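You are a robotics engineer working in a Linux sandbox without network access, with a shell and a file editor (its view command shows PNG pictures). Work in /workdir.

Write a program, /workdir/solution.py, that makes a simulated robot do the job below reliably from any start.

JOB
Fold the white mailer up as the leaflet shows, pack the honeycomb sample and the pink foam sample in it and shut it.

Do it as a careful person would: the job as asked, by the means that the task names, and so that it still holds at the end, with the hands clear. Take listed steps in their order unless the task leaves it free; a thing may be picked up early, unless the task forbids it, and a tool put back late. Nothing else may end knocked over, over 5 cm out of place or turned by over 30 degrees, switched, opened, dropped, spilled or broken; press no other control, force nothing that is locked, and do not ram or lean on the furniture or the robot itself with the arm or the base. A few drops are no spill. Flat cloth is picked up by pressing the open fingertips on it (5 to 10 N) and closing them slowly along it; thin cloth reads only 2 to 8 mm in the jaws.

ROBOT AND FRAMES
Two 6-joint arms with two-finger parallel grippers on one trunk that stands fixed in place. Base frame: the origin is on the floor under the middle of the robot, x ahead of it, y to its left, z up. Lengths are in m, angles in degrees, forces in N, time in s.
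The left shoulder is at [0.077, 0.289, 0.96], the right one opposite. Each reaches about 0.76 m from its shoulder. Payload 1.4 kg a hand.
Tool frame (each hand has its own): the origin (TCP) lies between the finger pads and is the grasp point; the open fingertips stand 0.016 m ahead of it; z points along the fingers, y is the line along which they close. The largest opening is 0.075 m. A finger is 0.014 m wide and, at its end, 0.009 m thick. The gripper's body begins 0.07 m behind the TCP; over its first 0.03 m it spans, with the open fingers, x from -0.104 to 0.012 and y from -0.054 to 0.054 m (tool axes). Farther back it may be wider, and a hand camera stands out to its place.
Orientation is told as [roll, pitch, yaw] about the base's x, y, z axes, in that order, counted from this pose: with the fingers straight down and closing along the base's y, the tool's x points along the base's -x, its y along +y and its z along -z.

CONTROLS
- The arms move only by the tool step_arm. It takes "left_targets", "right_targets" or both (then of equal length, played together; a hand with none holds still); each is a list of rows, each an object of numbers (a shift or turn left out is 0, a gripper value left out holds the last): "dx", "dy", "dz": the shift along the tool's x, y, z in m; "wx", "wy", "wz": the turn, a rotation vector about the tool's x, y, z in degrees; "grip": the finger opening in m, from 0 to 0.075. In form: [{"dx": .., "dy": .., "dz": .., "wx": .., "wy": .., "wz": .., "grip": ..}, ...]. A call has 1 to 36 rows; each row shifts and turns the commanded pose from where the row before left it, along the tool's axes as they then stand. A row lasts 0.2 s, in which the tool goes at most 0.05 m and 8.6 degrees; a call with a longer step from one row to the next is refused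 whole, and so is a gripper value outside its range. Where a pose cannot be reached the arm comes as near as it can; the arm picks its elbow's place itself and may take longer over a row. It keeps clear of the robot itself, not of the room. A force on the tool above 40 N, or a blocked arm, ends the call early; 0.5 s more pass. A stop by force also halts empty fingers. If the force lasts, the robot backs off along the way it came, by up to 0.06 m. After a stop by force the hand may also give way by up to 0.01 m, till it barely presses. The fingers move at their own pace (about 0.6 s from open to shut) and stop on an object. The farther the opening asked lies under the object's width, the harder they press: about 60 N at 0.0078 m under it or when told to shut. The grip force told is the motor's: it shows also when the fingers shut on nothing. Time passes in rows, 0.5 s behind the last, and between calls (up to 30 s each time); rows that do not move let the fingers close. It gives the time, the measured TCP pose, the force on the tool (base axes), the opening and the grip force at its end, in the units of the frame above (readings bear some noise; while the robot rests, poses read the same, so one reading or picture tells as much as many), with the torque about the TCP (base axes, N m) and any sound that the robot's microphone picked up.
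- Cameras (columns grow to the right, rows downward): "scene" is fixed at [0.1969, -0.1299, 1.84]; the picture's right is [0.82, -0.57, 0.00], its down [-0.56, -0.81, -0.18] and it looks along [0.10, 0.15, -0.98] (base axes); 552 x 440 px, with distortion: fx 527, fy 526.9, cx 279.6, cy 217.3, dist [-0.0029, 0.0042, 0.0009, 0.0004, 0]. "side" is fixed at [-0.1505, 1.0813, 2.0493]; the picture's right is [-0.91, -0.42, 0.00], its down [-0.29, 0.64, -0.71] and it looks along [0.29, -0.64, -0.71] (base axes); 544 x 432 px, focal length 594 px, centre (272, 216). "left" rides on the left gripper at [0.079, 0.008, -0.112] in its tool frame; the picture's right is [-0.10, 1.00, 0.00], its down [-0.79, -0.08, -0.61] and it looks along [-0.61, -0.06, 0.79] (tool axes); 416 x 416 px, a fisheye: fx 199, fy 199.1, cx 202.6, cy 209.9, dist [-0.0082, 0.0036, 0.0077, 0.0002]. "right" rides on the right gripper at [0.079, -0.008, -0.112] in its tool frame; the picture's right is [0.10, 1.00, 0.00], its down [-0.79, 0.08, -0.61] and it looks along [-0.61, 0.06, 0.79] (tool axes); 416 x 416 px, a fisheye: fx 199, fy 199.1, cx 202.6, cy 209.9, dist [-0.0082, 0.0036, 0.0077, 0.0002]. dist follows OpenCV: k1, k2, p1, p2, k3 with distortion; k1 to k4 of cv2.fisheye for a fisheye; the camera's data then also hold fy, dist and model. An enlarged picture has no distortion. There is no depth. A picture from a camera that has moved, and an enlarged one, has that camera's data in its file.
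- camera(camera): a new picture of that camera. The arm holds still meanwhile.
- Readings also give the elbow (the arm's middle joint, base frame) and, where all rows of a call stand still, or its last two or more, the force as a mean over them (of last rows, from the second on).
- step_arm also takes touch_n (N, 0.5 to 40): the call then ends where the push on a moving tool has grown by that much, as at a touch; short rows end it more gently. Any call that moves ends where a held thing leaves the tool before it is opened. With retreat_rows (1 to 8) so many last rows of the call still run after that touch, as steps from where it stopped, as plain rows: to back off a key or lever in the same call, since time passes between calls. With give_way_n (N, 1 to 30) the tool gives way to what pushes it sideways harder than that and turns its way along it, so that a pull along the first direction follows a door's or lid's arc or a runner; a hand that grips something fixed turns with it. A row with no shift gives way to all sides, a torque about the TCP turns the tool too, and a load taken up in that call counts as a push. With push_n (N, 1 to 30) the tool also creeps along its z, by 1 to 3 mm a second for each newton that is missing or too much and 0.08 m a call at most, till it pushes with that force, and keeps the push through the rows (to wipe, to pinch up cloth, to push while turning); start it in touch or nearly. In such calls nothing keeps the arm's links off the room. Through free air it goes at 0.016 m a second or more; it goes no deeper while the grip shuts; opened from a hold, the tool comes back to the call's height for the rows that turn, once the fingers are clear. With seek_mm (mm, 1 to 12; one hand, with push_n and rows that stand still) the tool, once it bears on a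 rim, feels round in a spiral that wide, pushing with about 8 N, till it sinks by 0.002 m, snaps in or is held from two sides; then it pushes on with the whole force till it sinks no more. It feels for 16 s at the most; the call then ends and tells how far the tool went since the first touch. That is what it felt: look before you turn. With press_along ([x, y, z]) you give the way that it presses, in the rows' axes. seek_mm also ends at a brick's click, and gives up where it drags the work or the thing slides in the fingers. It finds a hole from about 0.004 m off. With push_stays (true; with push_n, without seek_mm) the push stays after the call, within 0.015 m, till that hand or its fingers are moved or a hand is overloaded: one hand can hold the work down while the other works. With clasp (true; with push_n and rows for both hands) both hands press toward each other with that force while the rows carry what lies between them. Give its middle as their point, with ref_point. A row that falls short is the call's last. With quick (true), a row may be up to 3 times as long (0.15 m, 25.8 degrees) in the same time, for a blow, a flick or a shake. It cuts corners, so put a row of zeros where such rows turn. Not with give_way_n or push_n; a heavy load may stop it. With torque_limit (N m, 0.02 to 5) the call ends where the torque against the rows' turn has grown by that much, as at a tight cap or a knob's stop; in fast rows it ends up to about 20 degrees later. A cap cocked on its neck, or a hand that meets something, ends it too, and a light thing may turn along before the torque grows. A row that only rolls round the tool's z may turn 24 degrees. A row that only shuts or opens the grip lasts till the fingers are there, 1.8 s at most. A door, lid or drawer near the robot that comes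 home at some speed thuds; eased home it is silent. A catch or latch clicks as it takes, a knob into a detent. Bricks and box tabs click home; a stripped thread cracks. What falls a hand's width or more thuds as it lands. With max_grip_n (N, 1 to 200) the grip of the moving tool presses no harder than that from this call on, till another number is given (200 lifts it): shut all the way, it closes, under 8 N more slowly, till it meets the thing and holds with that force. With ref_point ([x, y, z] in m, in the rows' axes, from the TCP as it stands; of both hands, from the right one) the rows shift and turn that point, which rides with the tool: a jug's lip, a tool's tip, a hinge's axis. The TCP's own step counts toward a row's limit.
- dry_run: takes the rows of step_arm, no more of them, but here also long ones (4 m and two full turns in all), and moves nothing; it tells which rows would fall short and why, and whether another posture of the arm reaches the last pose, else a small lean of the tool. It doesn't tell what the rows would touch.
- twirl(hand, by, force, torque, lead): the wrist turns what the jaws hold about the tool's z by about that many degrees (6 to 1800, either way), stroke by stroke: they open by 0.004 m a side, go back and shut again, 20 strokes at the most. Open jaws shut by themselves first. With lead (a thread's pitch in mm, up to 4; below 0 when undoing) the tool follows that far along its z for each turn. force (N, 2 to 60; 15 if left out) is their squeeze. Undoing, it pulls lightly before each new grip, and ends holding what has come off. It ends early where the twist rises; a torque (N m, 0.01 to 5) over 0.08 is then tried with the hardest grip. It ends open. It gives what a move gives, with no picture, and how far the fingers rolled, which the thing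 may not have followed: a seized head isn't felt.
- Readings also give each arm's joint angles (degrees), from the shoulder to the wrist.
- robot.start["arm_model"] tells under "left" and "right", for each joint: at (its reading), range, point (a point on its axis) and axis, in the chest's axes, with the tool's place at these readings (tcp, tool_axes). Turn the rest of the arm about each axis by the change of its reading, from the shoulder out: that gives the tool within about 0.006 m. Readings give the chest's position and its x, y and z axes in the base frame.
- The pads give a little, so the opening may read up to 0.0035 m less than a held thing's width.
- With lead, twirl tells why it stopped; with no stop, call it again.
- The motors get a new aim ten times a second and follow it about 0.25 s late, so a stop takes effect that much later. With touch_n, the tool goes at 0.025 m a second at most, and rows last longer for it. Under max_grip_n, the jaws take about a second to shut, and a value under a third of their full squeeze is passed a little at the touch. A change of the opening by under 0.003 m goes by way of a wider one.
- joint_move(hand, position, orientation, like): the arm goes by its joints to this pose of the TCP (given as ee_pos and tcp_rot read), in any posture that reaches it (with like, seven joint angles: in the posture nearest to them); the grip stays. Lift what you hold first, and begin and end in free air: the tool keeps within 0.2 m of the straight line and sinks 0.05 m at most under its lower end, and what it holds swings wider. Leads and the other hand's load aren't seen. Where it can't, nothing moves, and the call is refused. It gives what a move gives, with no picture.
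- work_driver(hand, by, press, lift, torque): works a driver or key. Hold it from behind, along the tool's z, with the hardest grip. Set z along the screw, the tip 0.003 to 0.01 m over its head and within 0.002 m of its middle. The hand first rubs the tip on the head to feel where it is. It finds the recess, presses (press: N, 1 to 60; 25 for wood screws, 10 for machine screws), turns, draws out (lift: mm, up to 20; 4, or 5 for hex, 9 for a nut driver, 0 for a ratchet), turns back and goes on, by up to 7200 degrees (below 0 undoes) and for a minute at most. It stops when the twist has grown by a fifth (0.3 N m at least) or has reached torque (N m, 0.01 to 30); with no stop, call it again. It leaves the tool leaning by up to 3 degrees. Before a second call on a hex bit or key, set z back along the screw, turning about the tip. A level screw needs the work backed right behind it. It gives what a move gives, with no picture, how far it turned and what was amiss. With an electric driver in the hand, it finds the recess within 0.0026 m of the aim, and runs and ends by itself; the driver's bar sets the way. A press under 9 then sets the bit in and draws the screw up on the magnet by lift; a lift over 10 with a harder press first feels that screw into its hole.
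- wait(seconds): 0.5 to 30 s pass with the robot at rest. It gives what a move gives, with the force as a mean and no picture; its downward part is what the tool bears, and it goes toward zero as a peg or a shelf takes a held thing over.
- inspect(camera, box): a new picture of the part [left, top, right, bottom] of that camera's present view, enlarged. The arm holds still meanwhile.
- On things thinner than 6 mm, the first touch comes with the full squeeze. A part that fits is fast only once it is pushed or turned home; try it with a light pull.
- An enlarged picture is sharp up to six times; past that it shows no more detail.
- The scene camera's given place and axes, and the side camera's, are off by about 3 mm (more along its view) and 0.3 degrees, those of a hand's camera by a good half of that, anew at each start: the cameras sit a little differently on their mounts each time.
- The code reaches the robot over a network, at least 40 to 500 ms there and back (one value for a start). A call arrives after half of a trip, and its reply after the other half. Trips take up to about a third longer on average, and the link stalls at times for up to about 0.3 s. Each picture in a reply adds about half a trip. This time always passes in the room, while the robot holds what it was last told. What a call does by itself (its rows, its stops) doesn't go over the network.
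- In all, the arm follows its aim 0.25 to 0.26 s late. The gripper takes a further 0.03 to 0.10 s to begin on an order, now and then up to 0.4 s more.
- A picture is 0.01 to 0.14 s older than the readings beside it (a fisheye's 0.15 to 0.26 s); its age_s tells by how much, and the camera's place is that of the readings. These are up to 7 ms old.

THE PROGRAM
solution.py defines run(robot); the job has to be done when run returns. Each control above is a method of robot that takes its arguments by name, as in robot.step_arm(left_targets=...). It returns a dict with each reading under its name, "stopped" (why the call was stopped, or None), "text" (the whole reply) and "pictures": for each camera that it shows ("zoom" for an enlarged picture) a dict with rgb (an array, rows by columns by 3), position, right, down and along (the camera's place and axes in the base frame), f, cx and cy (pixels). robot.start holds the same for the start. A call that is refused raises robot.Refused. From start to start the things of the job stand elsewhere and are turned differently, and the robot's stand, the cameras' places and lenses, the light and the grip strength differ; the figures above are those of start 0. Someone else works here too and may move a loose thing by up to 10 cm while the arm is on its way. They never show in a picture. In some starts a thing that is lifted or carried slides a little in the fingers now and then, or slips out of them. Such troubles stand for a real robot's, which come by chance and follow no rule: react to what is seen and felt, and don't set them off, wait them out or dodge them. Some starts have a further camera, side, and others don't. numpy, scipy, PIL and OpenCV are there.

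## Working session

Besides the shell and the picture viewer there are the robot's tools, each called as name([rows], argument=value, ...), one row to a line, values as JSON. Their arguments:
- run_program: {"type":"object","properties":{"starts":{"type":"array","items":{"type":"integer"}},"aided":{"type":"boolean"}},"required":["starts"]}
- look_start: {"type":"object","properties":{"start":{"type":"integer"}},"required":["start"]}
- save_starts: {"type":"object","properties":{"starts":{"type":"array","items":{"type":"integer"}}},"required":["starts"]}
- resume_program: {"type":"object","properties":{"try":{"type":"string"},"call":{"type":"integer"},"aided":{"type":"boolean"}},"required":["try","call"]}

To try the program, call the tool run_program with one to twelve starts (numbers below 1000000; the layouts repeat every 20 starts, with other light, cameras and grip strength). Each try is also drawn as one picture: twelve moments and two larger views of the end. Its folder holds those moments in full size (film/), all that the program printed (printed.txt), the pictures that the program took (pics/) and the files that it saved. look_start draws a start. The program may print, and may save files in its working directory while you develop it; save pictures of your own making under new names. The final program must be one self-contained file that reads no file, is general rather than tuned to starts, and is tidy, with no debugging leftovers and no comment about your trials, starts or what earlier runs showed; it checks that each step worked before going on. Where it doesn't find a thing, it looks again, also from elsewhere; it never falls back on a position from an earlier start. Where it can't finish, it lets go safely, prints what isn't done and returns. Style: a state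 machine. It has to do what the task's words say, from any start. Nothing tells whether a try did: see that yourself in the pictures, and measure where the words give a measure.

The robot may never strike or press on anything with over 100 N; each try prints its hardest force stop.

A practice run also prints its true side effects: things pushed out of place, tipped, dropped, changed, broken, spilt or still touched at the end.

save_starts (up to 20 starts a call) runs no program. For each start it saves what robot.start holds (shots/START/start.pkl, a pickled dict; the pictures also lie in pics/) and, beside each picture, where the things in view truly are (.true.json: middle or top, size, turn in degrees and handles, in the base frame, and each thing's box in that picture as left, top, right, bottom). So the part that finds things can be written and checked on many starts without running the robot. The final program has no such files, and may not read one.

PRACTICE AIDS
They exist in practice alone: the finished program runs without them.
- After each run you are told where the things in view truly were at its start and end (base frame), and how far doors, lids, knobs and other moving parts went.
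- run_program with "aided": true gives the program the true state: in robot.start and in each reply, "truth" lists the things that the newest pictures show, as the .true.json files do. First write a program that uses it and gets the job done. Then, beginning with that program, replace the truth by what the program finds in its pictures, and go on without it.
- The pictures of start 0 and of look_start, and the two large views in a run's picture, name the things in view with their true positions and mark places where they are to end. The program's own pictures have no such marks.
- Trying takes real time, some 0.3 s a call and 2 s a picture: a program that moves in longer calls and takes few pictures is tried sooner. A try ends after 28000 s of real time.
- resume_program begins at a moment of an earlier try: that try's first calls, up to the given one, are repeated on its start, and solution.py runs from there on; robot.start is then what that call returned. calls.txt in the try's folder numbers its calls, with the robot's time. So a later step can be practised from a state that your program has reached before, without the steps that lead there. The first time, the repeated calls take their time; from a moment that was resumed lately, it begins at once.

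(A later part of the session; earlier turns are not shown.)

```bash
cd /workdir && ls && wc -l src/*.py && cp -r src src_ctx12 && cat rep.py && cat build.py
```

```text
build.py
cal.pkl
cal0.py
cal1.py
cal2.py
cal3.py
cal4.py
cal5.py
dd
dry.py
dry2.py
e.py
ev0.py
ev1.py
ev2.py
ev3.py
ev4.py
geo.py
k1.py
kin0.py
lg
lib4.py
lib_t.py
lk.py
mk.py
model.py
off.py
old
opt.py
p1.py
p2.py
p3.py
pics
rect.py
rep.py
runs
sh2.py
sh3.py
sheet.py
shots
solution.py
src
src_ctx11
start0
t1.py
t2.py
t3.py
t4.py
t5.py
t6.py
t7.py
t8.py
tab.py
tk1.py
tk2.py
top.py
tv1.py
tv2.py
v
vis0.py
  185 src/a_base.py
  278 src/b_see.py
  306 src/c_arm.py
   96 src/d_eyes.py
  794 src/e_job.py
  123 src/z_dev.py
 1782 total
class F:
    def __init__(s,f): s.f=f; s.s=open(f).read()
    def __call__(s,a,b):
        assert s.s.count(a)==1,(s.s.count(a),a); s.s=s.s.replace(a,b); open(s.f,'w').write(s.s)
    def span(s,a,b,new):
        assert s.s.count(a)==1,(s.s.count(a),a); i=s.s.index(a); j=s.s.index(b,i) if b else len(s.s); s.s=s.s[:i]+new+s.s[j:]; open(s.f,'w').write(s.s)
A,B,C,D,E,Z=[F('/workdir/src/'+n+'.py') for n in('a_base','b_see','c_arm','d_eyes','e_job','z_dev')]
"""build.py [dev [RUN ckpt]] -> solution.py"""
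import sys,glob,pickle
def source(dev=False,state=None,opts=''):
    s='\n'.join(open(f).read() for f in sorted(glob.glob('/workdir/src/[a-y]_*.py')))
    if dev: s+=f'\nSTATE={state!r}\n'+open('/workdir/src/z_dev.py').read()+'\n'+opts+'\n'
    return s
if __name__=='__main__':
    a=sys.argv[1:]; opts='\n'.join(x for x in a if '=' in x); a=[x for x in a if '=' not in x]; st=None
    if len(a)>2:
        run=sorted(glob.glob(f'runs/{a[1]}*'))[-1]; st=open(f'{run}/{a[2]}.ck','rb').read(); print('resume',run,'call',a[2].split('_')[0])
    open('solution.py','w').write(source(bool(a),st,opts))
```

```bash
cd /workdir && sed -n 1,420p src/e_job.py
```

```text
# ---------------------------------------------------------------- the job

STEPS = {                               # the states in their order, each with the folds that it may change
    'survey': '', 'calibrate rough': '', 'make_room honeycomb': '', 'make_room foam': '', 'place_blank': '',
    'calibrate fine': '', 'lift_back': 'base back', 'tip_blank': 'base back', 'fold_front': 'base front back',
    'fold_back': 'base back',
    'fold_ears left': 'front back left_front_ear left_back_ear',
    'fold_ears right': 'front back right_front_ear right_back_ear',
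    'fold_side left': 'back left_outer left_top left_inner',
    'fold_side right': 'right_outer right_top right_inner',
    'pack honeycomb': '', 'check_packed honeycomb': '', 'pack foam': '', 'check_packed foam': '',
    'fold_tuck': 'tuck', 'fold_wing right': 'tuck right_wing', 'fold_wing left': 'tuck left_wing',
    'shut_lid': 'lid tuck'}
NEXT, AGAIN = 'next', 'again'
MOST_VISITS = 7
PLACE_FOR_SIDES = 0.38, 0.19, -85       # x, y and yaw at which both arms reach all that they need to
PLACE_FOR_PACKING = 0.38, 0.10, -85
PLACE_FOR_CLOSING = 0.375, 0.115, -85
CREASE_TIME = 12                        # s for which a fold is held so that it sets
LOOKOUTS = {'left': [(0.30, 0.42, 0.95), (0.30, 0.24, 0.98), (0.33, 0.10, 0.98)],
            'right': [(0.27, -0.17, 0.95), (0.33, -0.13, 0.99), (0.24, -0.23, 0.98)]}
SIGHTING_POSES = {                      # u, v, z, spin, to_u, to_v
    'left': [(-180, 60, 120, -40, -10, -10), (-50, 130, 50, -80, 20, 10), (-10, -10, 80, 60, 0, 30),
             (-190, -10, 120, 90, 50, 0), (-170, 10, 80, 70, 40, 30), (-30, -50, 120, 40, -10, 30),
             (-20, 130, 120, -70, -10, 10), (-80, 150, 80, -80, 60, 30)],
    'right': [(220, -30, 120, -10, -10, -10), (180, 70, 50, -10, -60, 30), (150, 130, 50, 50, -30, 30),
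              (100, -50, 120, 90, 10, 20), (180, -40, 120, 90, -60, 10), (80, 10, 60, 30, 10, 30),
              (60, -20, 80, -50, -20, 30), (170, 30, 50, -60, -40, -10)]}
STACK = {'honeycomb': 2.8, 'foam': 20.8}    # height of each sample's underside in the mailer
CLOSING = [(0, 61, 0, 0.02), (3, 75, 0.06, 0.06), (7, 90, 0.14, 0.1), (12, 100, 0.28, 0.13), (19, 106, 0.32, 0.16),
           (26, 112, 0.2, 0.17), (33, 118, 0.14, 0.18), (41, 123, 0.12, 0.19), (48, 126, 0.12, 0.19),
           (54, 126, 0.13, 0.18), (60, 124, 0.15, 0.17), (65, 120, 0.2, 0.16),
           (70, 115, 0.2, 0.14)]        # angles of the lid and the tuck, and the moments that they need


def steps_from(state):
    return list(STEPS)[list(STEPS).index(state):]


def closing_stations(lid, tuck):
    """A lid that is part of the way down is kept there till its tuck is folded under."""
    if lid < 15:
        return CLOSING
    under = min(lid, 48), 124, 0.05, 0.19
    return [*np.linspace((lid, tuck, 0, 0.02), under, 7), *(station for station in CLOSING if station[0] > under[0])]


def near(pose, place, mm, degrees):
    return norm(pose[:2] - place[:2]) < mm / 1000 and abs(pose[2] - place[2]) < degrees


def sample_rim(pose, margin=0):
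    half_u, half_v = SAMPLE_HALF + margin
    return Frame(pose).point(rim_of(oblong(-half_u, half_u, -half_v, half_v), 12)[0])


def blank_covers(place, points, margin):
    spots = Frame(place).local(points)[..., :2]
    return np.any([((spots > np.min(panel.outline, 0) - margin) & (spots < np.max(panel.outline, 0) + margin)).all(-1)
                   for panel in PANELS.values()], 0)


def table_grid(xs, ys):
    return np.array([[(x, y, TABLE) for y in ys] for x in xs])


class Hands:
    """The moves that the states share."""

    def __init__(self, robot):
        self.rig = Rig(robot)
        self.arms, self.move = self.rig.arms, self.rig.move
        self.eyes = Eyes(self.rig)
        self.box = Mailer(PLACE_FOR_SIDES)
        self.folds = self.box.folds
        self.views, self.table_end, self.place_for_walls = [], None, None

    def look(self, **expected):
        """Measures the mailer anew; the folds that were worked on are given with the angles expected."""
        self.folds.update(expected)
        self.rig.wait(0.5)
        self.eyes.measure(self.box, list(expected))

    def home(self, *hands):
        spots = {hand: self.box.way((SIDE[hand] * 230, -10, 130), lean(0, -SIDE[hand] * 25, 5)) for hand in hands}
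        self.rig.move_both({hand: [spot, spot.opened(0)] for hand, spot in spots.items()}, **BRISK)

    def press(self, hand, spot, force):
        self.move(hand, spot.raised(55), spot.raised(6), **BRISK)
        self.move(hand, spot.pressing(3), spot.pushing(self.box.R @ force), step=8)

    def unpress(self, hand, spot):
        self.move(hand, spot.pressing(3), spot.raised(2), spot.raised(30), **BRISK)

    def hold_flap(self):
        spot = self.box.way((146, 5, 6), lean(0, -35, 0), 0)
        self.press('right', spot, (0, 0, -14))
        return spot

    def fingertip(self, hand, p):
        """The shut fingers at a point, leaning as far as the reach demands."""
        direction, distance = self.arms[hand].bearing(p)
        return way(p, turn(z=direction) @ turn(y=-interp(distance, [0.3, 0.58, 0.68], [0, 35, 52])) @ FINGERS_DOWN, 0)

    def drag(self, place):
        """Slides the blank with a fingertip on each side flap."""
        def finger(hand, pose):
            return self.fingertip(hand, Frame(pose).point((SIDE[hand] * 135, interp(self.box.pose[0], [0.25, 0.4], [40, 10]), 4)))
        way_left = 1.15 * (place - self.box.pose)       # the card slips a little under the fingers
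        count = int(max(norm(way_left[:2]) / 0.008, abs(way_left[2]) / 3)) + 1
        stations = [{hand: finger(hand, self.box.pose + way_left * k / count) for hand in HANDS} for k in range(count + 2)]
        self.rig.move_both({hand: [w.raised(66), w.raised(11)] for hand, w in stations[0].items()}, **BRISK)
        self.rig.move_both({hand: [w.raised(2), w.pressing(9)] for hand, w in stations[0].items()}, step=8)
        self.rig.move_both({hand: [a[hand].pushing(4.5 * unit(b[hand].p - a[hand].p) - 9 * UP)
                                   for a, b in zip(stations, stations[1:])] for hand in HANDS})
        ends = {hand: way(self.arms[hand].tip()[0], w.R) for hand, w in stations[count].items()}
        self.rig.move_both({hand: [w.pressing(7), w.raised(4), w.raised(50)] for hand, w in ends.items()})
        self.box.place(place)
        self.home(*HANDS)
        self.look()

    def meet_edge(self, hand, spot, along, force):
        """Sets the shut fingers down at a spot beside a cut edge and slides them against it."""
        arm, start = self.arms[hand], spot.moved(-0.005 * along)
        down = 4 * UP * (spot.p[2] < TABLE + 0.001)
        self.move(hand, start.raised(50), start.raised(16), **BRISK)
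        self.move(hand, start.raised(5), step=3)
        self.rig.settle(hand, 1)
        self.move(hand, start.raised(-1), start.raised(-1).pushing(-down), step=4)
        for _ in range(5):
            before = arm.tip()[0]
            self.move(hand, way(before + 0.002 * along, spot.R).pushing(force * along - 0.875 * down), step=2)
            if (arm.tip()[0] - before) @ along < 0.001:
                if (spot.p - arm.tip()[0]) @ along < 0.001:
                    break
                force += 1.5
        return arm.tip()[0]

    def lift_by_edge(self, hand, panel, point, hinge, folds_at, axes_at, angles, forces):
        """Swings a flat panel up by friction: the fingers press its cut edge toward the hinge and go along the arc.
        The forces are for meeting the edge, for holding on to it and for lifting."""
        box, (meet, hold, lift) = self.box, forces

        def edge(angle):
            return on(panel, folds_at(angle), *point, -0.5)

        def at(angle, share=1):
            force = hold * unit(hinge - edge(angle)) + inward(panel, folds_at(angle)) * interp(angle, [0, 14], [0, lift])
            return box.way(edge(angle) + offset, axes_at(angle), 0, force * share)
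        first, last = angles
        along = unit((hinge - edge(first)) * [1, 1, 0])
        spot = edge(first) - 7 * along - UP * min(edge(first)[2], 10)
        offset = box.local(self.meet_edge(hand, box.way(spot, axes_at(first), 0), box.R @ along, meet)) - edge(first)
        self.move(hand, *(at(a) for a in np.r_[first:first + 18:3, first + 18:last:5, last]))
        self.move(hand, *(at(a, interp(a, [45, 80], [0, 0.8])) for a in range(last - 10, 34, -10)))
        return at(40, 0)

    def front_grip(self, hand, angle=90, grip=0):
        u, R = (55, lean(90, -30, 0)) if hand == 'right' else (-50, lean(-90, 28, 0))
        return self.box.way(on('front', {'front': angle}, u, -82), turn(x=90 - angle) @ R, grip)

    def pinch_front(self, hand, angle, gap):
        around = self.front_grip(hand, min(self.folds['front'], 90), gap)
        self.move(hand, around.backed(70), **BRISK)
        self.rig.settle(hand, 3)
        self.move(hand, around, step=12)
        self.move(hand, around.opened(12), self.front_grip(hand, angle), step=2, rest=3)
        if not 0.5 < self.arms[hand].opening < 6:
            raise Trouble('the front wall is not in the jaws')

    def hold_front(self, hand, place=None, angle=90, gap=45):
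        """Pinches the front wall, carries the mailer to a place and holds it down."""
        self.pinch_front(hand, angle, gap)
        if place is not None:
            self.box.place(place)
            self.move(hand, self.front_grip(hand, angle).pressing(1), step=10, swing=3)
            self.rig.settle(hand)
        self.move(hand, self.front_grip(hand, angle).pressing(9))
        self.folds['front'] = angle
        self.home(OTHER[hand])
        self.look()

    def let_go(self, hand, gap, back):
        """Eases off, opens the jaws and draws them back from what they held."""
        arm = self.arms[hand]
        held = way(*arm.tip(arm.wanted))
        self.move(hand, held, held.opened(gap), rest=3)
        self.move(hand, held.backed(back))
        self.home(hand)

    def bring_to(self, place, mm=25, degrees=6):
        if not near(self.box.pose, place, mm, degrees):
            hand = 'left' if self.box.pose[1] > 0.1 else 'right'
            self.hold_front(hand, place, gap=32)
            self.let_go(hand, 30, 70)
            self.look()

    def riding(self, hand):
        """A function that moves the mailer's model along with the hand that holds it."""
        (p0, R0), pose = self.arms[hand].tip(), self.box.pose

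        def ride():
            p, R = self.arms[hand].tip()
            spin = np.degrees(rotvec(R @ R0.T)[2])
            self.box.place([*(p[:2] + turn(z=spin)[:2, :2] @ (pose[:2] - p0[:2])), pose[2] + spin])
        return ride

    def hold_for_side(self, holder):
        """Holds the mailer down by the lid or by the finished side wall."""
        def lid_grip(angle, grip=0):
            return self.box.way(on('lid', {'back': angle}, 70, 155), turn(x=angle - 90) @ lean(90, -58, 0), grip)
        if holder == 'right':
            around = lid_grip(self.folds['back'] + self.folds['lid'] / 2, 55)
            self.move(holder, around.backed(110), **BRISK)
            self.move(holder, around, step=15)
            self.move(holder, around.opened(10), around.opened(0), rest=3)
            self.move(holder, around.opened(0).pressing(3), lid_grip(90).pressing(4), step=5)
            self.move(holder, lid_grip(90).pressing(9))
        else:
            self.move(holder, self.side_grip(holder, 30, 40).backed(70), **BRISK)
            self.move(holder, self.side_grip(holder, 30, 40), step=12)
            self.move(holder, self.side_grip(holder, 30, 0), rest=4)
            self.move(holder, self.side_grip(holder, 30).pressing(8))
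        if not 0.5 < self.arms[holder].opening < 14:
            raise Trouble('the mailer is not in the jaws')
        self.look(back=88)

    def lift_side_flap(self, hand):
        """Breaks the side flap's crease, so that it stays up at a slant."""
        box, s = self.box, SIDE[hand]
        outer, top, inner = (f'{hand}_{part}' for part in ('outer', 'top', 'inner'))
        for attempt in range(4):
            if on(inner, self.folds, s * 222, 0)[2] > 58:
                return
            if attempt == 3:
                raise Trouble('the side flap does not stay up')
            bent, first = dict(self.folds), max(self.folds[outer], 0)
            end = self.lift_by_edge(
                hand, inner, (s * 222, -22), np.array([s * 98.4, -22, 0]),
                lambda a: {outer: a} | {name: bent[name] + interp(a - first, [0, 14], [0, 6]) for name in (top, inner)},
                lambda a: lean(0, 0, interp(a, [10, 70], [0, 22])), (first, 85), (4, 3, 1.3))
            self.move(hand, end._replace(R=box.R @ lean(0, 0, 22)).moved(box.R @ [s * 0.03, 0, 0]))
            self.look(**{outer: 40, top: 3, inner: 0})

    def roll_inner_wall(self, hand):
        """Stands the side flap up and, with the jaws astride it, rolls its inner wall over the ears."""
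        s, box = SIDE[hand], self.box
        mirror = np.array([-s, 1, 1])

        def axes(slant):
            return turn(y=s * slant) @ lean(0, 0, 28)

        def at(roll):
            slant, top = interp(roll, [0, 60, 120], [40, 30, 0]), min(90, roll * 0.85)
            back = np.array([-cosd(roll), 0, sind(roll)])
            touch = (np.array([-98.4 + 6.8 * sind(top), -10, 60.2 + 6.8 * cosd(top)])
                     + 20 * np.array([sind(roll), 0, cosd(roll)]) + back * interp(roll, [0, 50], [6, 1.4]))
            force = -unit(back + UP * interp(roll, [0, 60, 120], [0, 0.3, 1])) * interp(roll, [0, 20, 100], [2, 4, 4.5])
            return box.way((touch - 21 * np.array([cosd(slant), 0, sind(slant)])) * mirror, axes(slant), 42, force * mirror)
        if self.folds[f'{hand}_top'] + self.folds[f'{hand}_inner'] < 70:
            first, way_in = 0, ((235, 45, 35, 0), (195, 50, 35, 0), (160, 70, 40, 0), (130, 88, 45, 0), (114, 92, 45, 0))
        else:       # the flap has been rolled before, and hangs over the ears
            first, way_in = 110, ((200, 80, 45, 64), (142, 53, 45, 64), (119, 59, 45, 60), (82, 55, 25, 48))
        self.move(hand, *(box.way((s * u, -10, z), axes(slant), grip) for u, z, slant, grip in way_in))
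        self.move(hand, *(at(roll) for roll in range(first, 121, 10)), step=5)
        self.rig.wait(8)

    def side_grip(self, hand, z, grip=None, push=0, u=95):
        return self.box.way((SIDE[hand] * u, -12 + interp(z, [20, 48], [0, 2]), z), lean(0, 0, 28), grip,
                            (0, 0.3 * push, -push))

    def latch(self, hand, squeezes):
        """Squeezes the rolled wall and strokes it down till its tab clicks into the slot."""
        for squeeze in squeezes:
            self.move(hand, self.side_grip(hand, 24))
            self.move(hand, self.side_grip(hand, 24, squeeze), rest=5)
            for z, push in ((22, 5), (20, 9), (18, 12), (15, 14)):
                if not self.rig.clicks:
                    self.move(hand, self.side_grip(hand, z, None, push), step=2)
            self.move(hand, self.side_grip(hand, 19, None, 3))
            self.move(hand, self.side_grip(hand, 20, 22), rest=3)
            if self.rig.clicks:
                break
        self.move(hand, self.side_grip(hand, 24))

    def find_sample(self, name):
        """Looks for a sample on the table, from one place after another."""
        for lookout in LOOKOUTS['right']:
            self.move('right', way(lookout, FINGERS_DOWN, 75), rest=5, **BRISK)
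            self.views = [self.eyes.hand('right'), self.eyes.overhead()]
            pose, score = max((search(sample_probes([view], name, 0), (0.42, 0, 0), (0.27, 0.47, 89), (0.015, 0.015, 15))
                               for view in self.views), key=lambda found: found[1])
            if score > 0.42 and self.table_seen(sample_rim(pose, 20)).mean() > 0.35:
                return pose
        return None

    def table_seen(self, points):
        return np.max([view.read(view.maps['table'], view.project(points)) for view in self.views], 0) > 0.5

    @staticmethod
    def sample_grip(pose, floor, grasp):
        """In the mailer, the hand leans a little away from the lid."""
        spin, slant = grasp
        away = 9 if floor else 0
        return Frame(pose + [0, 0, spin]).way((0, 0, floor + 5 + away / 3), turn(x=away) @ lean(90, -slant, 0))

    def choose_grasp(self, pose, goal, floor):
        """A spin and slant with which the right hand can take a sample up and set it down, keeping over the table."""
        for slant in (30, 20, 10, 40, 0, -10, -20):
            for spin in (0, 180):
                ends = self.sample_grip(pose, 0, (spin, slant)), self.sample_grip(goal, floor, (0, slant))
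                bulk = np.vstack([end.p + HAND_TIPS @ end.R.T for end in ends])
                if (((bulk[:, 0] < 0.3) | (bulk[:, 1] > self.table_end + 0.02)).all()
                        and self.arms['right'].reaches([ends[0].raised(80), ends[0], ends[1].raised(70), ends[1]])):
                    return spin, slant
        return None

    def over_mailer(self, slant):
        return self.sample_grip(np.r_[self.box.point((0, -9, 0))[:2], self.box.pose[2]], 88, (0, slant))

    def carry(self, name, pose, goal, floor):
        """Takes a sample to a goal, unless it turns out to have been moved or slips out of the jaws."""
        arm, grasp = self.arms['right'], self.choose_grasp(pose, goal, floor)
        self.move('right', self.sample_grip(pose, 0, grasp).opened(75).raised(110), **BRISK)
        self.move('right', self.sample_grip(pose, 0, grasp).raised(45), rest=5)
        seen, score = search(sample_probes([self.eyes.hand('right')], name, 0), pose, (0.03, 0.03, 20), (0.006, 0.006, 6))
        if score < 0.35 or not near(seen, pose, 20, 15):
            self.move('right', self.sample_grip(pose, 0, grasp).raised(110), **BRISK)
            return False
        take, put = self.sample_grip(seen, 0, grasp), self.sample_grip(goal, floor, (0, grasp[1]))
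        above = self.over_mailer(grasp[1]) if floor else put.raised(35)
        beside = Frame(goal).point((180, -40, 0)) if floor else (take.p + put.p) / 2
        between = self.sample_grip(np.r_[beside[:2], arm.bearing(beside)[0] - 180], 0, (0, grasp[1]))
        between = between.raised(95 if floor else 35)
        self.move('right', take.raised(25))
        self.rig.settle('right')
        self.move('right', take, step=6)
        self.rig.settle('right')
        self.rig.grip('right', 0, 15)
        for target in (take.raised(35), between, above, put):
            if 46 < arm.opening < 60:
                self.move('right', target, step=6 if target is put else 15)
                self.rig.settle('right', 2)
        self.rig.grip('right', 63)
        end = way(*arm.tip(arm.wanted))
        self.move('right', above if norm(end.p - put.p) < 0.001 else end.raised(35), step=10, rest=5)
        return True

    def slide(self, first, shift):
        """Slides a sample with a fingertip on it."""
        drag = 3 * unit(shift) - 5 * UP
        self.move('right', first.raised(90), **BRISK)
        self.press('right', first, (0, 0, -5))
        self.move('right', first.pushing(drag), first.moved(shift).pushing(drag), step=8)
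        end = way(*self.arms['right'].tip())
        self.move('right', end.pressing(3), end.raised(2), end.raised(90))

    def set_aside(self, name, pose, unfit):
        """Moves a sample to the nearest free part of the table from which it can be packed."""
        if not self.choose_grasp(pose, np.array([0.38, -0.2, -150]), 0):
            top = Frame(pose).point((0, 0, SAMPLE_HEIGHT[name] + 2))
            self.slide(self.fingertip('right', top), 0.07 * unit(np.r_[[0.42, -0.2] - pose[:2], 0]))
            return
        goals = [np.array([x, y, yaw]) for x in np.arange(0.28, 0.53, 0.02) for y in np.arange(-0.34, -0.05, 0.02)
                 for yaw in (-180, -150, -120, -90)]
        for goal in sorted(goals, key=lambda goal: norm(goal[:2] - pose[:2])):
            room = np.vstack([sample_rim(goal, margin) for margin in (-15, 10, 35)])
            free = self.table_seen(room) | (np.abs(Frame(pose).local(room)[:, :2]) < SAMPLE_HALF + 18).all(1)
            if (free.all() and not unfit(goal) and self.choose_grasp(pose, goal, 0)
                    and self.choose_grasp(goal, np.array(PLACE_FOR_PACKING), 3)):
                self.carry(name, pose, goal, 0)
                return
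        raise Trouble(f'there is no free place for the {name} sample')


class Job(Hands):
    """Each state either finds its step done, or works on it, looks, and asks to be entered again."""

    def __init__(self, robot):
        super().__init__(robot)
        self.visits, self.tries = Counter(), 0

    def survey(self):
        """Clears the view and finds the flat blank."""
        self.rig.restart()
        p, R = self.arms['right'].tip()
        self.move('right', way([min(p[0], 0.23) if p[1] < -0.25 else p[0], p[1], max(p[2], 0.95)], R), **BRISK)
        self.move('right', way([0.23, -0.17, 0.95], FINGERS_DOWN), **BRISK)
        for lookout in LOOKOUTS['left']:
            self.move('left', way(lookout, FINGERS_DOWN), rest=5, **BRISK)
            self.views = [self.eyes.overhead(), self.eyes.hand('left'), self.eyes.hand('right')]
            for view in self.views:
                pose, score = search(mailer_probes([view], self.box), (0.38, 0.15, -90), (0.2, 0.3, 64), (0.02, 0.02, 8))
                if score > 0.5:
                    self.box.place(pose)
                    self.choose_place()
                    return NEXT
        return AGAIN

    def choose_place(self):
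        """The blank must lie with its base on the table, its lid short of what stands behind, and within reach."""
        self.views, xs = self.views[:1], np.arange(0.1, 0.7, 0.004)
        edge = xs[self.table_seen(table_grid(xs, np.arange(-0.3, 0.6, 0.01))).mean(1) > 0.08].min(initial=0.3)
        lane = table_grid(xs, np.arange(0.12, 0.3, 0.01))
        free = self.table_seen(lane) | blank_covers(self.box.pose, lane, 10)
        depth = xs[(xs > 0.53) & (free.mean(1) < 0.8)].min(initial=0.7)
        self.place_for_walls = np.array([np.clip(depth - 0.29, max(edge + 0.06, 0.29), 0.35), 0.18, -81])

    def calibrate(self, kind):
        """Shows the blank to each hand's camera from several poses."""
        count, clearance = (4, 20) if kind == 'rough' else (8, 0)
        stage, sightings = Frame(self.place_for_walls), []
        park = {hand: [stage.way((s * 250, -10, 150), lean(0, -s * 20, 5), 0)] for hand, s in SIDE.items()}
        self.rig.move_both(park, **BRISK)
        for hand in HANDS:
            for pose in SIGHTING_POSES[hand][:count]:
                self.move(hand, stage.way(pose[:3], lean(*pose[3:])).raised(clearance), rest=5, **BRISK)
                sightings.append(self.eyes.sight(hand, self.box))
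            self.move(hand, *park[hand], **BRISK)
        sightings = [sighting for sighting in sightings if sighting]
```

```bash
cd /workdir && sed -n 420,800p src/e_job.py
```

```text
        sightings = [sighting for sighting in sightings if sighting]
        if len(sightings) < 2 * count - 2 or not self.eyes.calibrate(self.box, sightings):
            return 'survey'
        self.eyes.align_scene(self.box)
        return NEXT

    def make_room(self, name):
        """Sets a sample aside if the blank or the hands need its place."""
        def in_the_way(pose, margin=0):
            rim = sample_rim(pose, margin)
            on_the_way = np.linspace(self.box.pose, self.place_for_walls, 5)
            return (any(blank_covers(place, rim, 30).any() for place in (self.place_for_walls, PLACE_FOR_SIDES))
                    or any(blank_covers(place, rim, 3).any() for place in on_the_way))
        pose = self.find_sample(name)
        if pose is None:
            return AGAIN
        ys = np.arange(-0.6, -0.1, 0.01)
        self.table_end = ys[self.table_seen(table_grid(np.arange(0.33, 0.55, 0.02), ys)).mean(0) > 0.4].min(initial=-0.2)
        if not in_the_way(pose):
            return NEXT
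        self.set_aside(name, pose, lambda goal: in_the_way(goal, 10))
        return AGAIN

    def place_blank(self):
        if near(self.box.pose, self.place_for_walls, 9 if self.tries < 4 else 16, 3):
            return NEXT
        self.drag(self.place_for_walls)
        return AGAIN

    def lift_back(self):
        """Breaks the back crease, so that the lid stays up at a slant."""
        if self.folds['back'] > 33:
            return NEXT
        if not near(self.box.pose, self.place_for_walls, 25, 6):
            self.drag(self.place_for_walls)
        hold = self.box.way((30, 5, 6), lean(70, -30, 28), 0)
        self.press('right', hold, (-2, 3, -14))
        self.look()
        first, reach = max(self.folds['back'], 0), interp(self.box.pose[0], [0.33, 0.37], [0, 7])
        end = self.lift_by_edge(
            'left', 'left_wing', (-107, 197.6), np.array([-30, 51, 0]),
            lambda a: {'back': a, 'lid': interp(a - first, [0, 16, 100], [0, 11, 10]),
                       'left_wing': interp(a - first, [0, 12], [0, 3])},
            lambda a: lean(0, 0, interp(a, [0, 30, 70], [reach, 5, 0])), (first, 90), (6, 6, 2.2))
        self.move('left', end.moved(self.box.R @ [0, 0.012, 0.015]), self.box.way((-150, 130, 170), lean()),
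                  self.box.way((-190, 60, 170), lean()))
        self.unpress('right', hold)
        self.move('right', self.box.way((150, -20, 110), lean(45, -30, 10)), **BRISK)
        self.home(*HANDS)
        self.look(back=42, base=0)
        return AGAIN

    def tip_blank(self):
        """Presses a back ear down, so that the blank rocks on to its lid and the front wall stands in the air."""
        box, back = self.box, self.folds['back']
        if self.folds['base'] + self.folds['front'] > 30:
            return NEXT
        self.move('left', box.way((-150, 60, 110), lean()), **BRISK)
        self.move('left', *(box.way(on('left_back_ear', {'back': a}, -125, 92, 5), lean())
                            for a in (back + 20, back, back - 10, back - 20, 5)), step=10)
        self.move('left', box.way((-125, 92, 170), lean()), box.way((-200, 70, 170), lean(0, 15, 0)))
        self.home('left')
        self.look(base=back, back=back)
        return AGAIN

    def fold_front(self):
        """Pinches the front wall, stands the base on the table again and folds the wall far over."""
        box, tilt, angle = self.box, self.folds['base'], self.folds['base'] + self.folds['front']
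        if self.folds['front'] > 72:
            return NEXT
        if angle < 30:
            return 'tip_blank'
        slant = interp(box.pose[0], [0.29, 0.35], [20, 32])

        def at(tilt, angle, grip=0, push=0, moment=0):
            crease = on('base', {'base': tilt}, 40, -51.5)
            tip = on('front', {'base': tilt, 'front': angle - tilt}, 40, -85.5)
            return box.way(tip, turn(x=90 - max(angle, 65)) @ lean(-90, slant), grip, -push * UP,
                           np.cross(crease - tip, -push * UP) / 1000 - [moment, 0, 0])
        around, pinched, low = at(tilt, angle, 60), max(angle, 65), max(tilt - 6, 0)
        around = around.moved(box.R @ turn(x=90 - pinched) @ [0, -0.005, 0])
        self.move('left', box.way((-170, -40, 190), lean(-30, 20, 10)), around.backed(75), **BRISK)
        self.move('left', around, step=10)
        self.move('left', at(max(tilt - 2, 0), (angle + pinched) / 2, 20), at(low, pinched, push=2), step=4, rest=3)
        if not 0.5 < self.arms['left'].opening < 6:
            raise Trouble('the front wall is not in the jaws')
        for share, step in ((0.25, 10), (0.5, 10), (0.75, 3), (1, 3)):
            self.move('left', at(low * (1 - share), pinched + (90 - pinched) * share, push=3, moment=0.25), step=step)
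        self.move('left', *(at(0, a, push=interp(a, [125, 147], [4, 9]), moment=interp(a, [125, 147], [0.25, 0.45]))
                            for a in (*range(95, 146, 5), 147)))
        self.rig.wait(CREASE_TIME)
        self.move('left', *(at(0, a, push=2) for a in range(145, 84, -5)))
        hold = self.hold_flap()
        self.let_go('left', 30, 60)
        self.unpress('right', hold)
        self.home('right')
        self.look(base=0, front=85, back=32)
        return AGAIN

    def fold_back(self):
        """Pushes the lid from behind till the back wall is folded far over."""
        box, first = self.box, self.folds['back']
        if first > 70:
            return NEXT
        hold = self.hold_flap()
        self.look(base=0)

        def at(angle, gap=0):
            folds = {'back': angle, 'lid': interp(angle, [first, 95], [0, 12]), 'tuck': interp(angle, [first, 95], [0, 4])}
            touch = on('tuck', folds, 20, interp(angle, [70, 105], [264.5, 245]), -HALF_CARD)
            beside = 0, interp(angle, [30, 70, 100, 140], [3, 7, 7, 3]) + gap, interp(angle, [70, 90, 110, 140], [-16, -6, 0, 1])
            return box.way(touch + beside, lean(interp(angle, [50, 90], [45, 0]), 0, interp(angle, [50, 90], [20, 0])), 0,
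                           inward('tuck', folds) * interp(angle, [first, 95], [0, 1.6]))
        self.move('left', box.way((-170, 100, 230), lean(0, 10, 10)), box.way((-20, 170, 240), lean(0, 0, 15)),
                  at(first, 15).raised(45), at(first, 15), **BRISK)
        self.move('left', *(at(a) for a in np.r_[first:136:5, 138]))
        self.rig.wait(CREASE_TIME)
        self.move('left', *(at(a, (130 - a) / 3).pushing((0, 0, 0)) for a in range(130, 69, -10)))
        self.move('left', box.way((20, 135, 215), lean(0, 0, 20)), box.way((-190, 125, 190), lean(0, 10, 15)), **BRISK)
        self.unpress('right', hold)
        self.home(*HANDS)
        self.look(back=81)
        return AGAIN

    def fold_ears(self, hand):
        """Folds this side's ears in with a fingertip, while the other hand holds the front wall."""
        box, s = self.box, SIDE[hand]
        walls = [wall for wall in ('back', 'front') if self.folds[f'{hand}_{wall}_ear'] < 58]
        if not walls:
            return NEXT
        self.hold_front(OTHER[hand], None if near(box.pose, PLACE_FOR_SIDES, 15, 4) else PLACE_FOR_SIDES)
        for wall in walls:
            ear, end, R = f'{hand}_{wall}_ear', 1 if wall == 'back' else -1, lean(-s * 60, -s * 30, 20)

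            def at(angle, gap=0):
                folds = {ear: angle, 'front': 90,
                         'back': interp(angle, [0, 15, 60, 100, 140], [self.folds['back'], 92, 90, 84, 80])}
                way_in = inward(ear, folds)
                tip = (on(ear, folds, s * 129, end * 65.5) - way_in * (9 + gap)) * [1, 1, 0] + 14 * UP
                axes = R if wall == 'back' else lean(-s * 60, -s * 30, interp(angle, [60, 130], [20, 3]))
                return box.way(tip, axes, 0, way_in * [1, 1, 0] * interp(angle, [0, 12], [0, 1.8]) * (gap == 0))
            first = max(self.folds[ear], 0)
            self.move(hand, box.way((s * 190, end * 72, 50), R, 0), box.way((s * 160, end * 72, 16), R), at(first, 10), **BRISK)
            self.move(hand, *(at(a) for a in np.r_[first:135:10, 140]), step=10)
            self.rig.wait(CREASE_TIME)
            self.move(hand, *(at(a, (140 - a) / 10) for a in range(130, 69, -10)), box.way((s * 150, end * 25, 30), R))
        self.home(hand)
        self.let_go(OTHER[hand], 40, 70)
        self.look(**{f'{hand}_{wall}_ear': 82 for wall in walls}, front=85, back=self.folds['back'])
        return AGAIN

    def fold_side(self, hand):
        """Lifts a side flap, rolls it over the ears and latches it, while the other hand holds the mailer."""
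        holder, (outer, top, inner) = OTHER[hand], (f'{hand}_{part}' for part in ('outer', 'top', 'inner'))
        standing = self.folds[outer] > 80 and self.folds[top] + self.folds[inner] > 150
        if standing and (self.rig.clicks or self.tries > 3):
            return NEXT
        self.rig.clicks, release = 0, (50, 110) if holder == 'right' else (40, 70)
        self.bring_to(PLACE_FOR_SIDES)
        self.hold_for_side(holder)
        if standing:
            self.move(hand, self.side_grip(hand, 40, 34).backed(70), **BRISK)
        else:
            self.lift_side_flap(hand)
            self.roll_inner_wall(hand)
        self.move(hand, self.side_grip(hand, 40, 34, 2, 91), self.side_grip(hand, 24, 34, 2, 91), step=4)
        self.latch(hand, (8.3, 9.2))
        if not self.rig.clicks:     # a front wall that leans out holds the tab up with its ear
            self.move(hand, self.side_grip(hand, 24, 8.6), rest=5)
            self.let_go(holder, *release)
            self.pinch_front(holder, 89, 40)
            self.move(holder, self.front_grip(holder, 89).pressing(9))
            self.latch(hand, (8.6, 7.5, 9.2))
            release = 40, 70
        self.let_go(hand, 40, 70)
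        self.let_go(holder, *release)
        self.look(**{outer: 90, top: 82, inner: 98}, back=87)
        return AGAIN

    def packed_pose(self):
        return np.array([*self.box.point((0, 5, 0))[:2], self.box.pose[2]])

    def pack(self, name):
        """Lays a sample into the mailer."""
        self.bring_to(PLACE_FOR_PACKING, 12, 4)
        pose = self.find_sample(name)
        if pose is None:
            return NEXT
        if not self.choose_grasp(pose, self.packed_pose(), STACK[name]):
            self.set_aside(name, pose, lambda goal: False)
            return AGAIN
        return NEXT if self.carry(name, pose, self.packed_pose(), STACK[name]) else AGAIN

    def check_packed(self, name):
        """Looks into the mailer: the sample must lie clear of where the wings and the tuck will go."""
        goal, above = self.packed_pose(), self.over_mailer(30).opened(63)
        beside = self.box.way((170, -40, 110), lean(70, -30, 5))
        if norm(self.arms['right'].tip()[0] - above.p) > 0.1:
            self.move('right', beside, **BRISK)
        self.move('right', above, rest=5)
        probes = sample_probes([self.eyes.hand('right')], name, STACK[name])
        pose, score = search(probes, goal, (0.036, 0.06, 42), (0.006, 0.006, 6))
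        u, v, _ = self.box.local(sample_rim(pose)).T
        if score > 0.3 and (np.abs(u).max() > 80 or v.min() < -41) and self.tries < 5:
            top = self.sample_grip(np.r_[pose[:2], goal[2]], STACK[name] + SAMPLE_HEIGHT[name] - 6, (0, 20))
            self.slide(top.opened(0), np.r_[(goal - pose)[:2], 0])
            return AGAIN
        self.move('right', beside, **BRISK)
        self.home('right')
        self.look()
        return NEXT if score > 0.3 else f'pack {name}'

    def fold_tuck(self):
        """Twists the tuck over with the open jaws astride it."""
        box = self.box
        if self.folds['tuck'] > (46 if self.tries < 3 else 35):
            return NEXT
        self.hold_front('left', PLACE_FOR_CLOSING, 85, 32)
        first, back = max(self.folds['tuck'], 0), self.folds['back']

        def at(angle, grip=None, moment=0):
            R = turn(x=back - 90 + angle) @ lean(90, -interp(angle, [0, 60], [72, 86]), 0) @ turn(z=139)
            tip = on('tuck', {'back': back, 'tuck': angle}, 64, 209.9 + interp(angle, [0, 110], [29, 32]))
            return box.way(tip + 2.5 * R[:, 0], R, grip, (0, 10 * moment, 0), (moment, 0, 0))
        self.move('right', at(first, 48).backed(80), at(first).backed(50), **BRISK)
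        self.rig.settle('right', 3)
        self.move('right', at(first), step=15)
        self.move('right', at(first, 22), rest=3)
        self.move('right', *(at(a, moment=interp(a, [0, 15, 40, 110], [0, 0.22, 0.14, 0.2])) for a in np.r_[first + 5:116:5]),
                  swing=4)
        self.rig.wait(CREASE_TIME)
        self.move('right', *(at(a) for a in range(115, 66, -6)))
        self.let_go('right', 40, 60)
        self.let_go('left', 30, 70)
        self.look(tuck=60)
        return AGAIN

    def fold_wing(self, hand):
        """Sweeps a wing round with one finger and clamps it flat against the lid, so that it stays upright."""
        box, s, wing = self.box, SIDE[hand], f'{hand}_wing'
        if self.folds[wing] > (86 if self.tries < 4 else 80):
            return NEXT
        self.hold_front(OTHER[hand], None if near(box.pose, PLACE_FOR_CLOSING, 15, 4) else PLACE_FOR_CLOSING, 90, 32)
        ride, upright = self.riding(OTHER[hand]), turn(x=self.folds['back'] - 90)

        def at(out, ahead, grip, force=(0, 0), spin=0):
            ride()
            R = upright @ turn(z=-s * spin) @ lean(90, 55 if hand == 'left' else -78, 0)
            tip = on('lid', self.folds, s * (87.2 + out), 163, ahead) + R[:, 1] * np.sign(R[1, 1]) * (grip / 2 + 4.5)
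            return box.way(tip, R, grip, upright @ [s * force[0], -force[1], 0])
        sweep = {0: (35, -10, 64, (0, 0.5), 4), 14: (35, 2, 64, (0, 2), 4), 30: (35, 13, 64, (0, 2.5), 4),
                 48: (32, 23, 64, (-0.5, 2.2), 4), 65: (24, 31, 64, (-1, 1.2), 3), 85: (12, 35, 64, (-1.5, 0.5), 2),
                 100: (0, 35, 64, (-2, 0)), 115: (-12, 32, 64, (-2, -0.7)), 125: (-18, 28, 42, (-2, -0.5)),
                 145: (-28, 24, 36, (-1.5, 0))}
        self.move(hand, at(85, 0, 64), at(85, -35, 64, spin=4), at(35, -35, 64, spin=4), **BRISK)
        self.rig.settle(hand)
        self.rig.follow(hand, lambda angle: at(*sweep[angle]), sweep, 6, 4)
        self.move(hand, at(-28, 13, 14, (-1, 0)), step=3)
        self.rig.wait(CREASE_TIME)
        self.move(hand, *(at(out, 28, 32) for out in (-26, -6, 14, 40)), step=4)
        self.move(hand, at(70, 28, 32), **BRISK)
        self.home(hand)
        self.let_go(OTHER[hand], 30, 70)
        self.look(**{wing: 93}, tuck=self.folds['tuck'])
        return AGAIN

    def shut_lid(self):
        """With a finger behind the mailer as a stop, steers the tuck in behind the front wall and presses the lid home."""
        box, first = self.box, self.folds['lid']
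        if first > (85 if self.tries < 3 else 78):
            return NEXT
        if first < 15:
            self.bring_to(PLACE_FOR_CLOSING)

        def stop(z, gap=0):
            return box.way((60, 61.5 + gap, z + 5), lean(0, -53, -6), 0)

        def steer(station, gap=0):
            lid, tuck, *moments = station
            folds = {'back': interp(lid, [0, 12], [85, 91]), 'lid': lid, 'tuck': tuck}
            touch, slant = on('tuck', folds, 52, 238.9, -HALF_CARD), interp(lid, [0, 25, 50], [12, 14, 28])
            levers = [(on('tuck', folds | {name: folds[name] + 1}, 52, 238.9, -HALF_CARD) - touch)[1:] / np.radians(1000)
                      for name in ('lid', 'tuck')]
            grip = 40 if lid < 45 else 33
            tip = touch - gap * inward('tuck', folds) + turn(x=slant)[:, 1] * (grip / 2 + interp(lid, [0, 15], [4, 0]))
            return box.way(tip, lean(-90, 8, slant), grip, np.r_[0, np.linalg.solve(levers, moments)])

        def press(lid, grip, push=0):
            slant = interp(lid, [72, 77, 88], [18, 8, 18])
            tip = on('lid', {'back': 91, 'lid': lid}, 52, 180, -HALF_CARD) - turn(x=slant)[:, 1] * grip / 2
            return box.way(tip, lean(-90, 8, slant), grip).pressing(push)
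        behind = box.way((160, 85, 70), lean(0, -45, 5), 0)
        self.move('right', behind, stop(20, 14), stop(8, 14), **BRISK)
        self.rig.settle('right')
        self.move('right', stop(5), step=5)
        self.rig.settle('right')
        self.move('right', stop(0).pressing(3), stop(0).pressing(10), step=4)
        self.look()
        slack = 0.6 * max(box.local(self.arms['right'].tip()[0])[1] - 60, 0)
        box.place([*box.point((0, slack, 0))[:2], box.pose[2]])     # the mailer will slide up to the stop
        self.move('left', box.way((-170, 0, 215), lean(-60, 20, 15)), **BRISK)
        if first < 68:
            stations = closing_stations(first, self.folds['tuck'])
            self.move('left', steer(stations[0], 35), steer(stations[0], 10), **BRISK)
            self.rig.settle('left')
            self.rig.follow('left', steer, stations, 9, 5)
        else:
            self.move('left', press(73, 60).raised(50), press(73, 60), **BRISK)
        for station in ((73, 33, 3), (77, 60, 3), (82, 60, 4), (88, 60, 5), (91, 60, 8), (92, 60, 12)):
            self.move('left', press(*station), step=4)
        self.move('left', press(92, 44, 12), press(92, 32, 12), rest=4)
        self.rig.wait(CREASE_TIME)
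        self.move('left', press(92, 50, 12), rest=3)
        self.move('left', press(90, 50).raised(2), press(90, 50).raised(60), step=5)
        self.move('right', stop(0).pressing(3), stop(4, 5), stop(20, 14), behind)
        self.home(*HANDS)
        self.look(lid=90, tuck=90, back=90, front=88)
        return AGAIN

    def back_off(self, back):
        """Sets a sample down, lets go of whatever is held and takes both hands clear, over the top of the lid."""
        self.rig.restart()
        for hand, arm in self.arms.items():
            if arm.opening > 45 and arm.squeeze > 5:
                p, R = arm.tip()
                self.move(hand, way([*p[:2], min(p[2], TABLE + 0.02)], R), step=6)
            if arm.opening > 1:
                self.rig.grip(hand, min(arm.opening + (9 if arm.opening > 45 else 25), 75))
        for hand, arm in self.arms.items():
            clear = way(*arm.tip()).raised(3).backed(back)
            self.move(hand, clear, step=10)
            u, v, z = self.box.local(clear.p)
            if SIDE[hand] * u < 200:
                self.move(hand, clear.raised(max(220 - z, 0)),
                          self.box.way((SIDE[hand] * 230, v, 220), lean(0, -SIDE[hand] * 25, 5)), **BRISK)
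            self.home(hand)

    def recover(self, state):
        """Clears the hands and finds the mailer again, from other places if need be. Returns whether it was found."""
        for back, height in ((70, 0), (20, 45), (0, -30)):
            try:
                self.back_off(back)
                self.rig.move_both({hand: [way(*arm.tip(arm.wanted)).raised(height)] for hand, arm in self.arms.items()})
                self.look(**{name: self.folds[name] for name in STEPS[state].split()})
                return True
            except Trouble as trouble:
                print(f'recovering from {state}: {trouble}')
        return False

    def step(self, state):
        """Runs a state and returns the one to follow, or None at the end."""
        self.visits[state] += 1
        self.tries = self.visits[state]
        name, *arguments = state.split()
        try:
            if self.tries > 1:
                self.rig.resend()
            outcome = getattr(self, name)(*arguments)
        except Trouble as trouble:
            print(f'{state}: {trouble}')
            if not self.eyes.rounds:
                return 'survey'
            if not self.recover(state):
                self.visits[state] = MOST_VISITS
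            return state
        if outcome == NEXT:
            return next(iter(steps_from(state)[1:]), None)
        return state if outcome == AGAIN else outcome


def run(robot):
    job, state = Job(robot), 'survey'
    while state and job.visits[state] < MOST_VISITS:
        state = job.step(state)
    print('Not done: ' + ', '.join(steps_from(state)) if state else 'The mailer is folded, packed and shut.')
```

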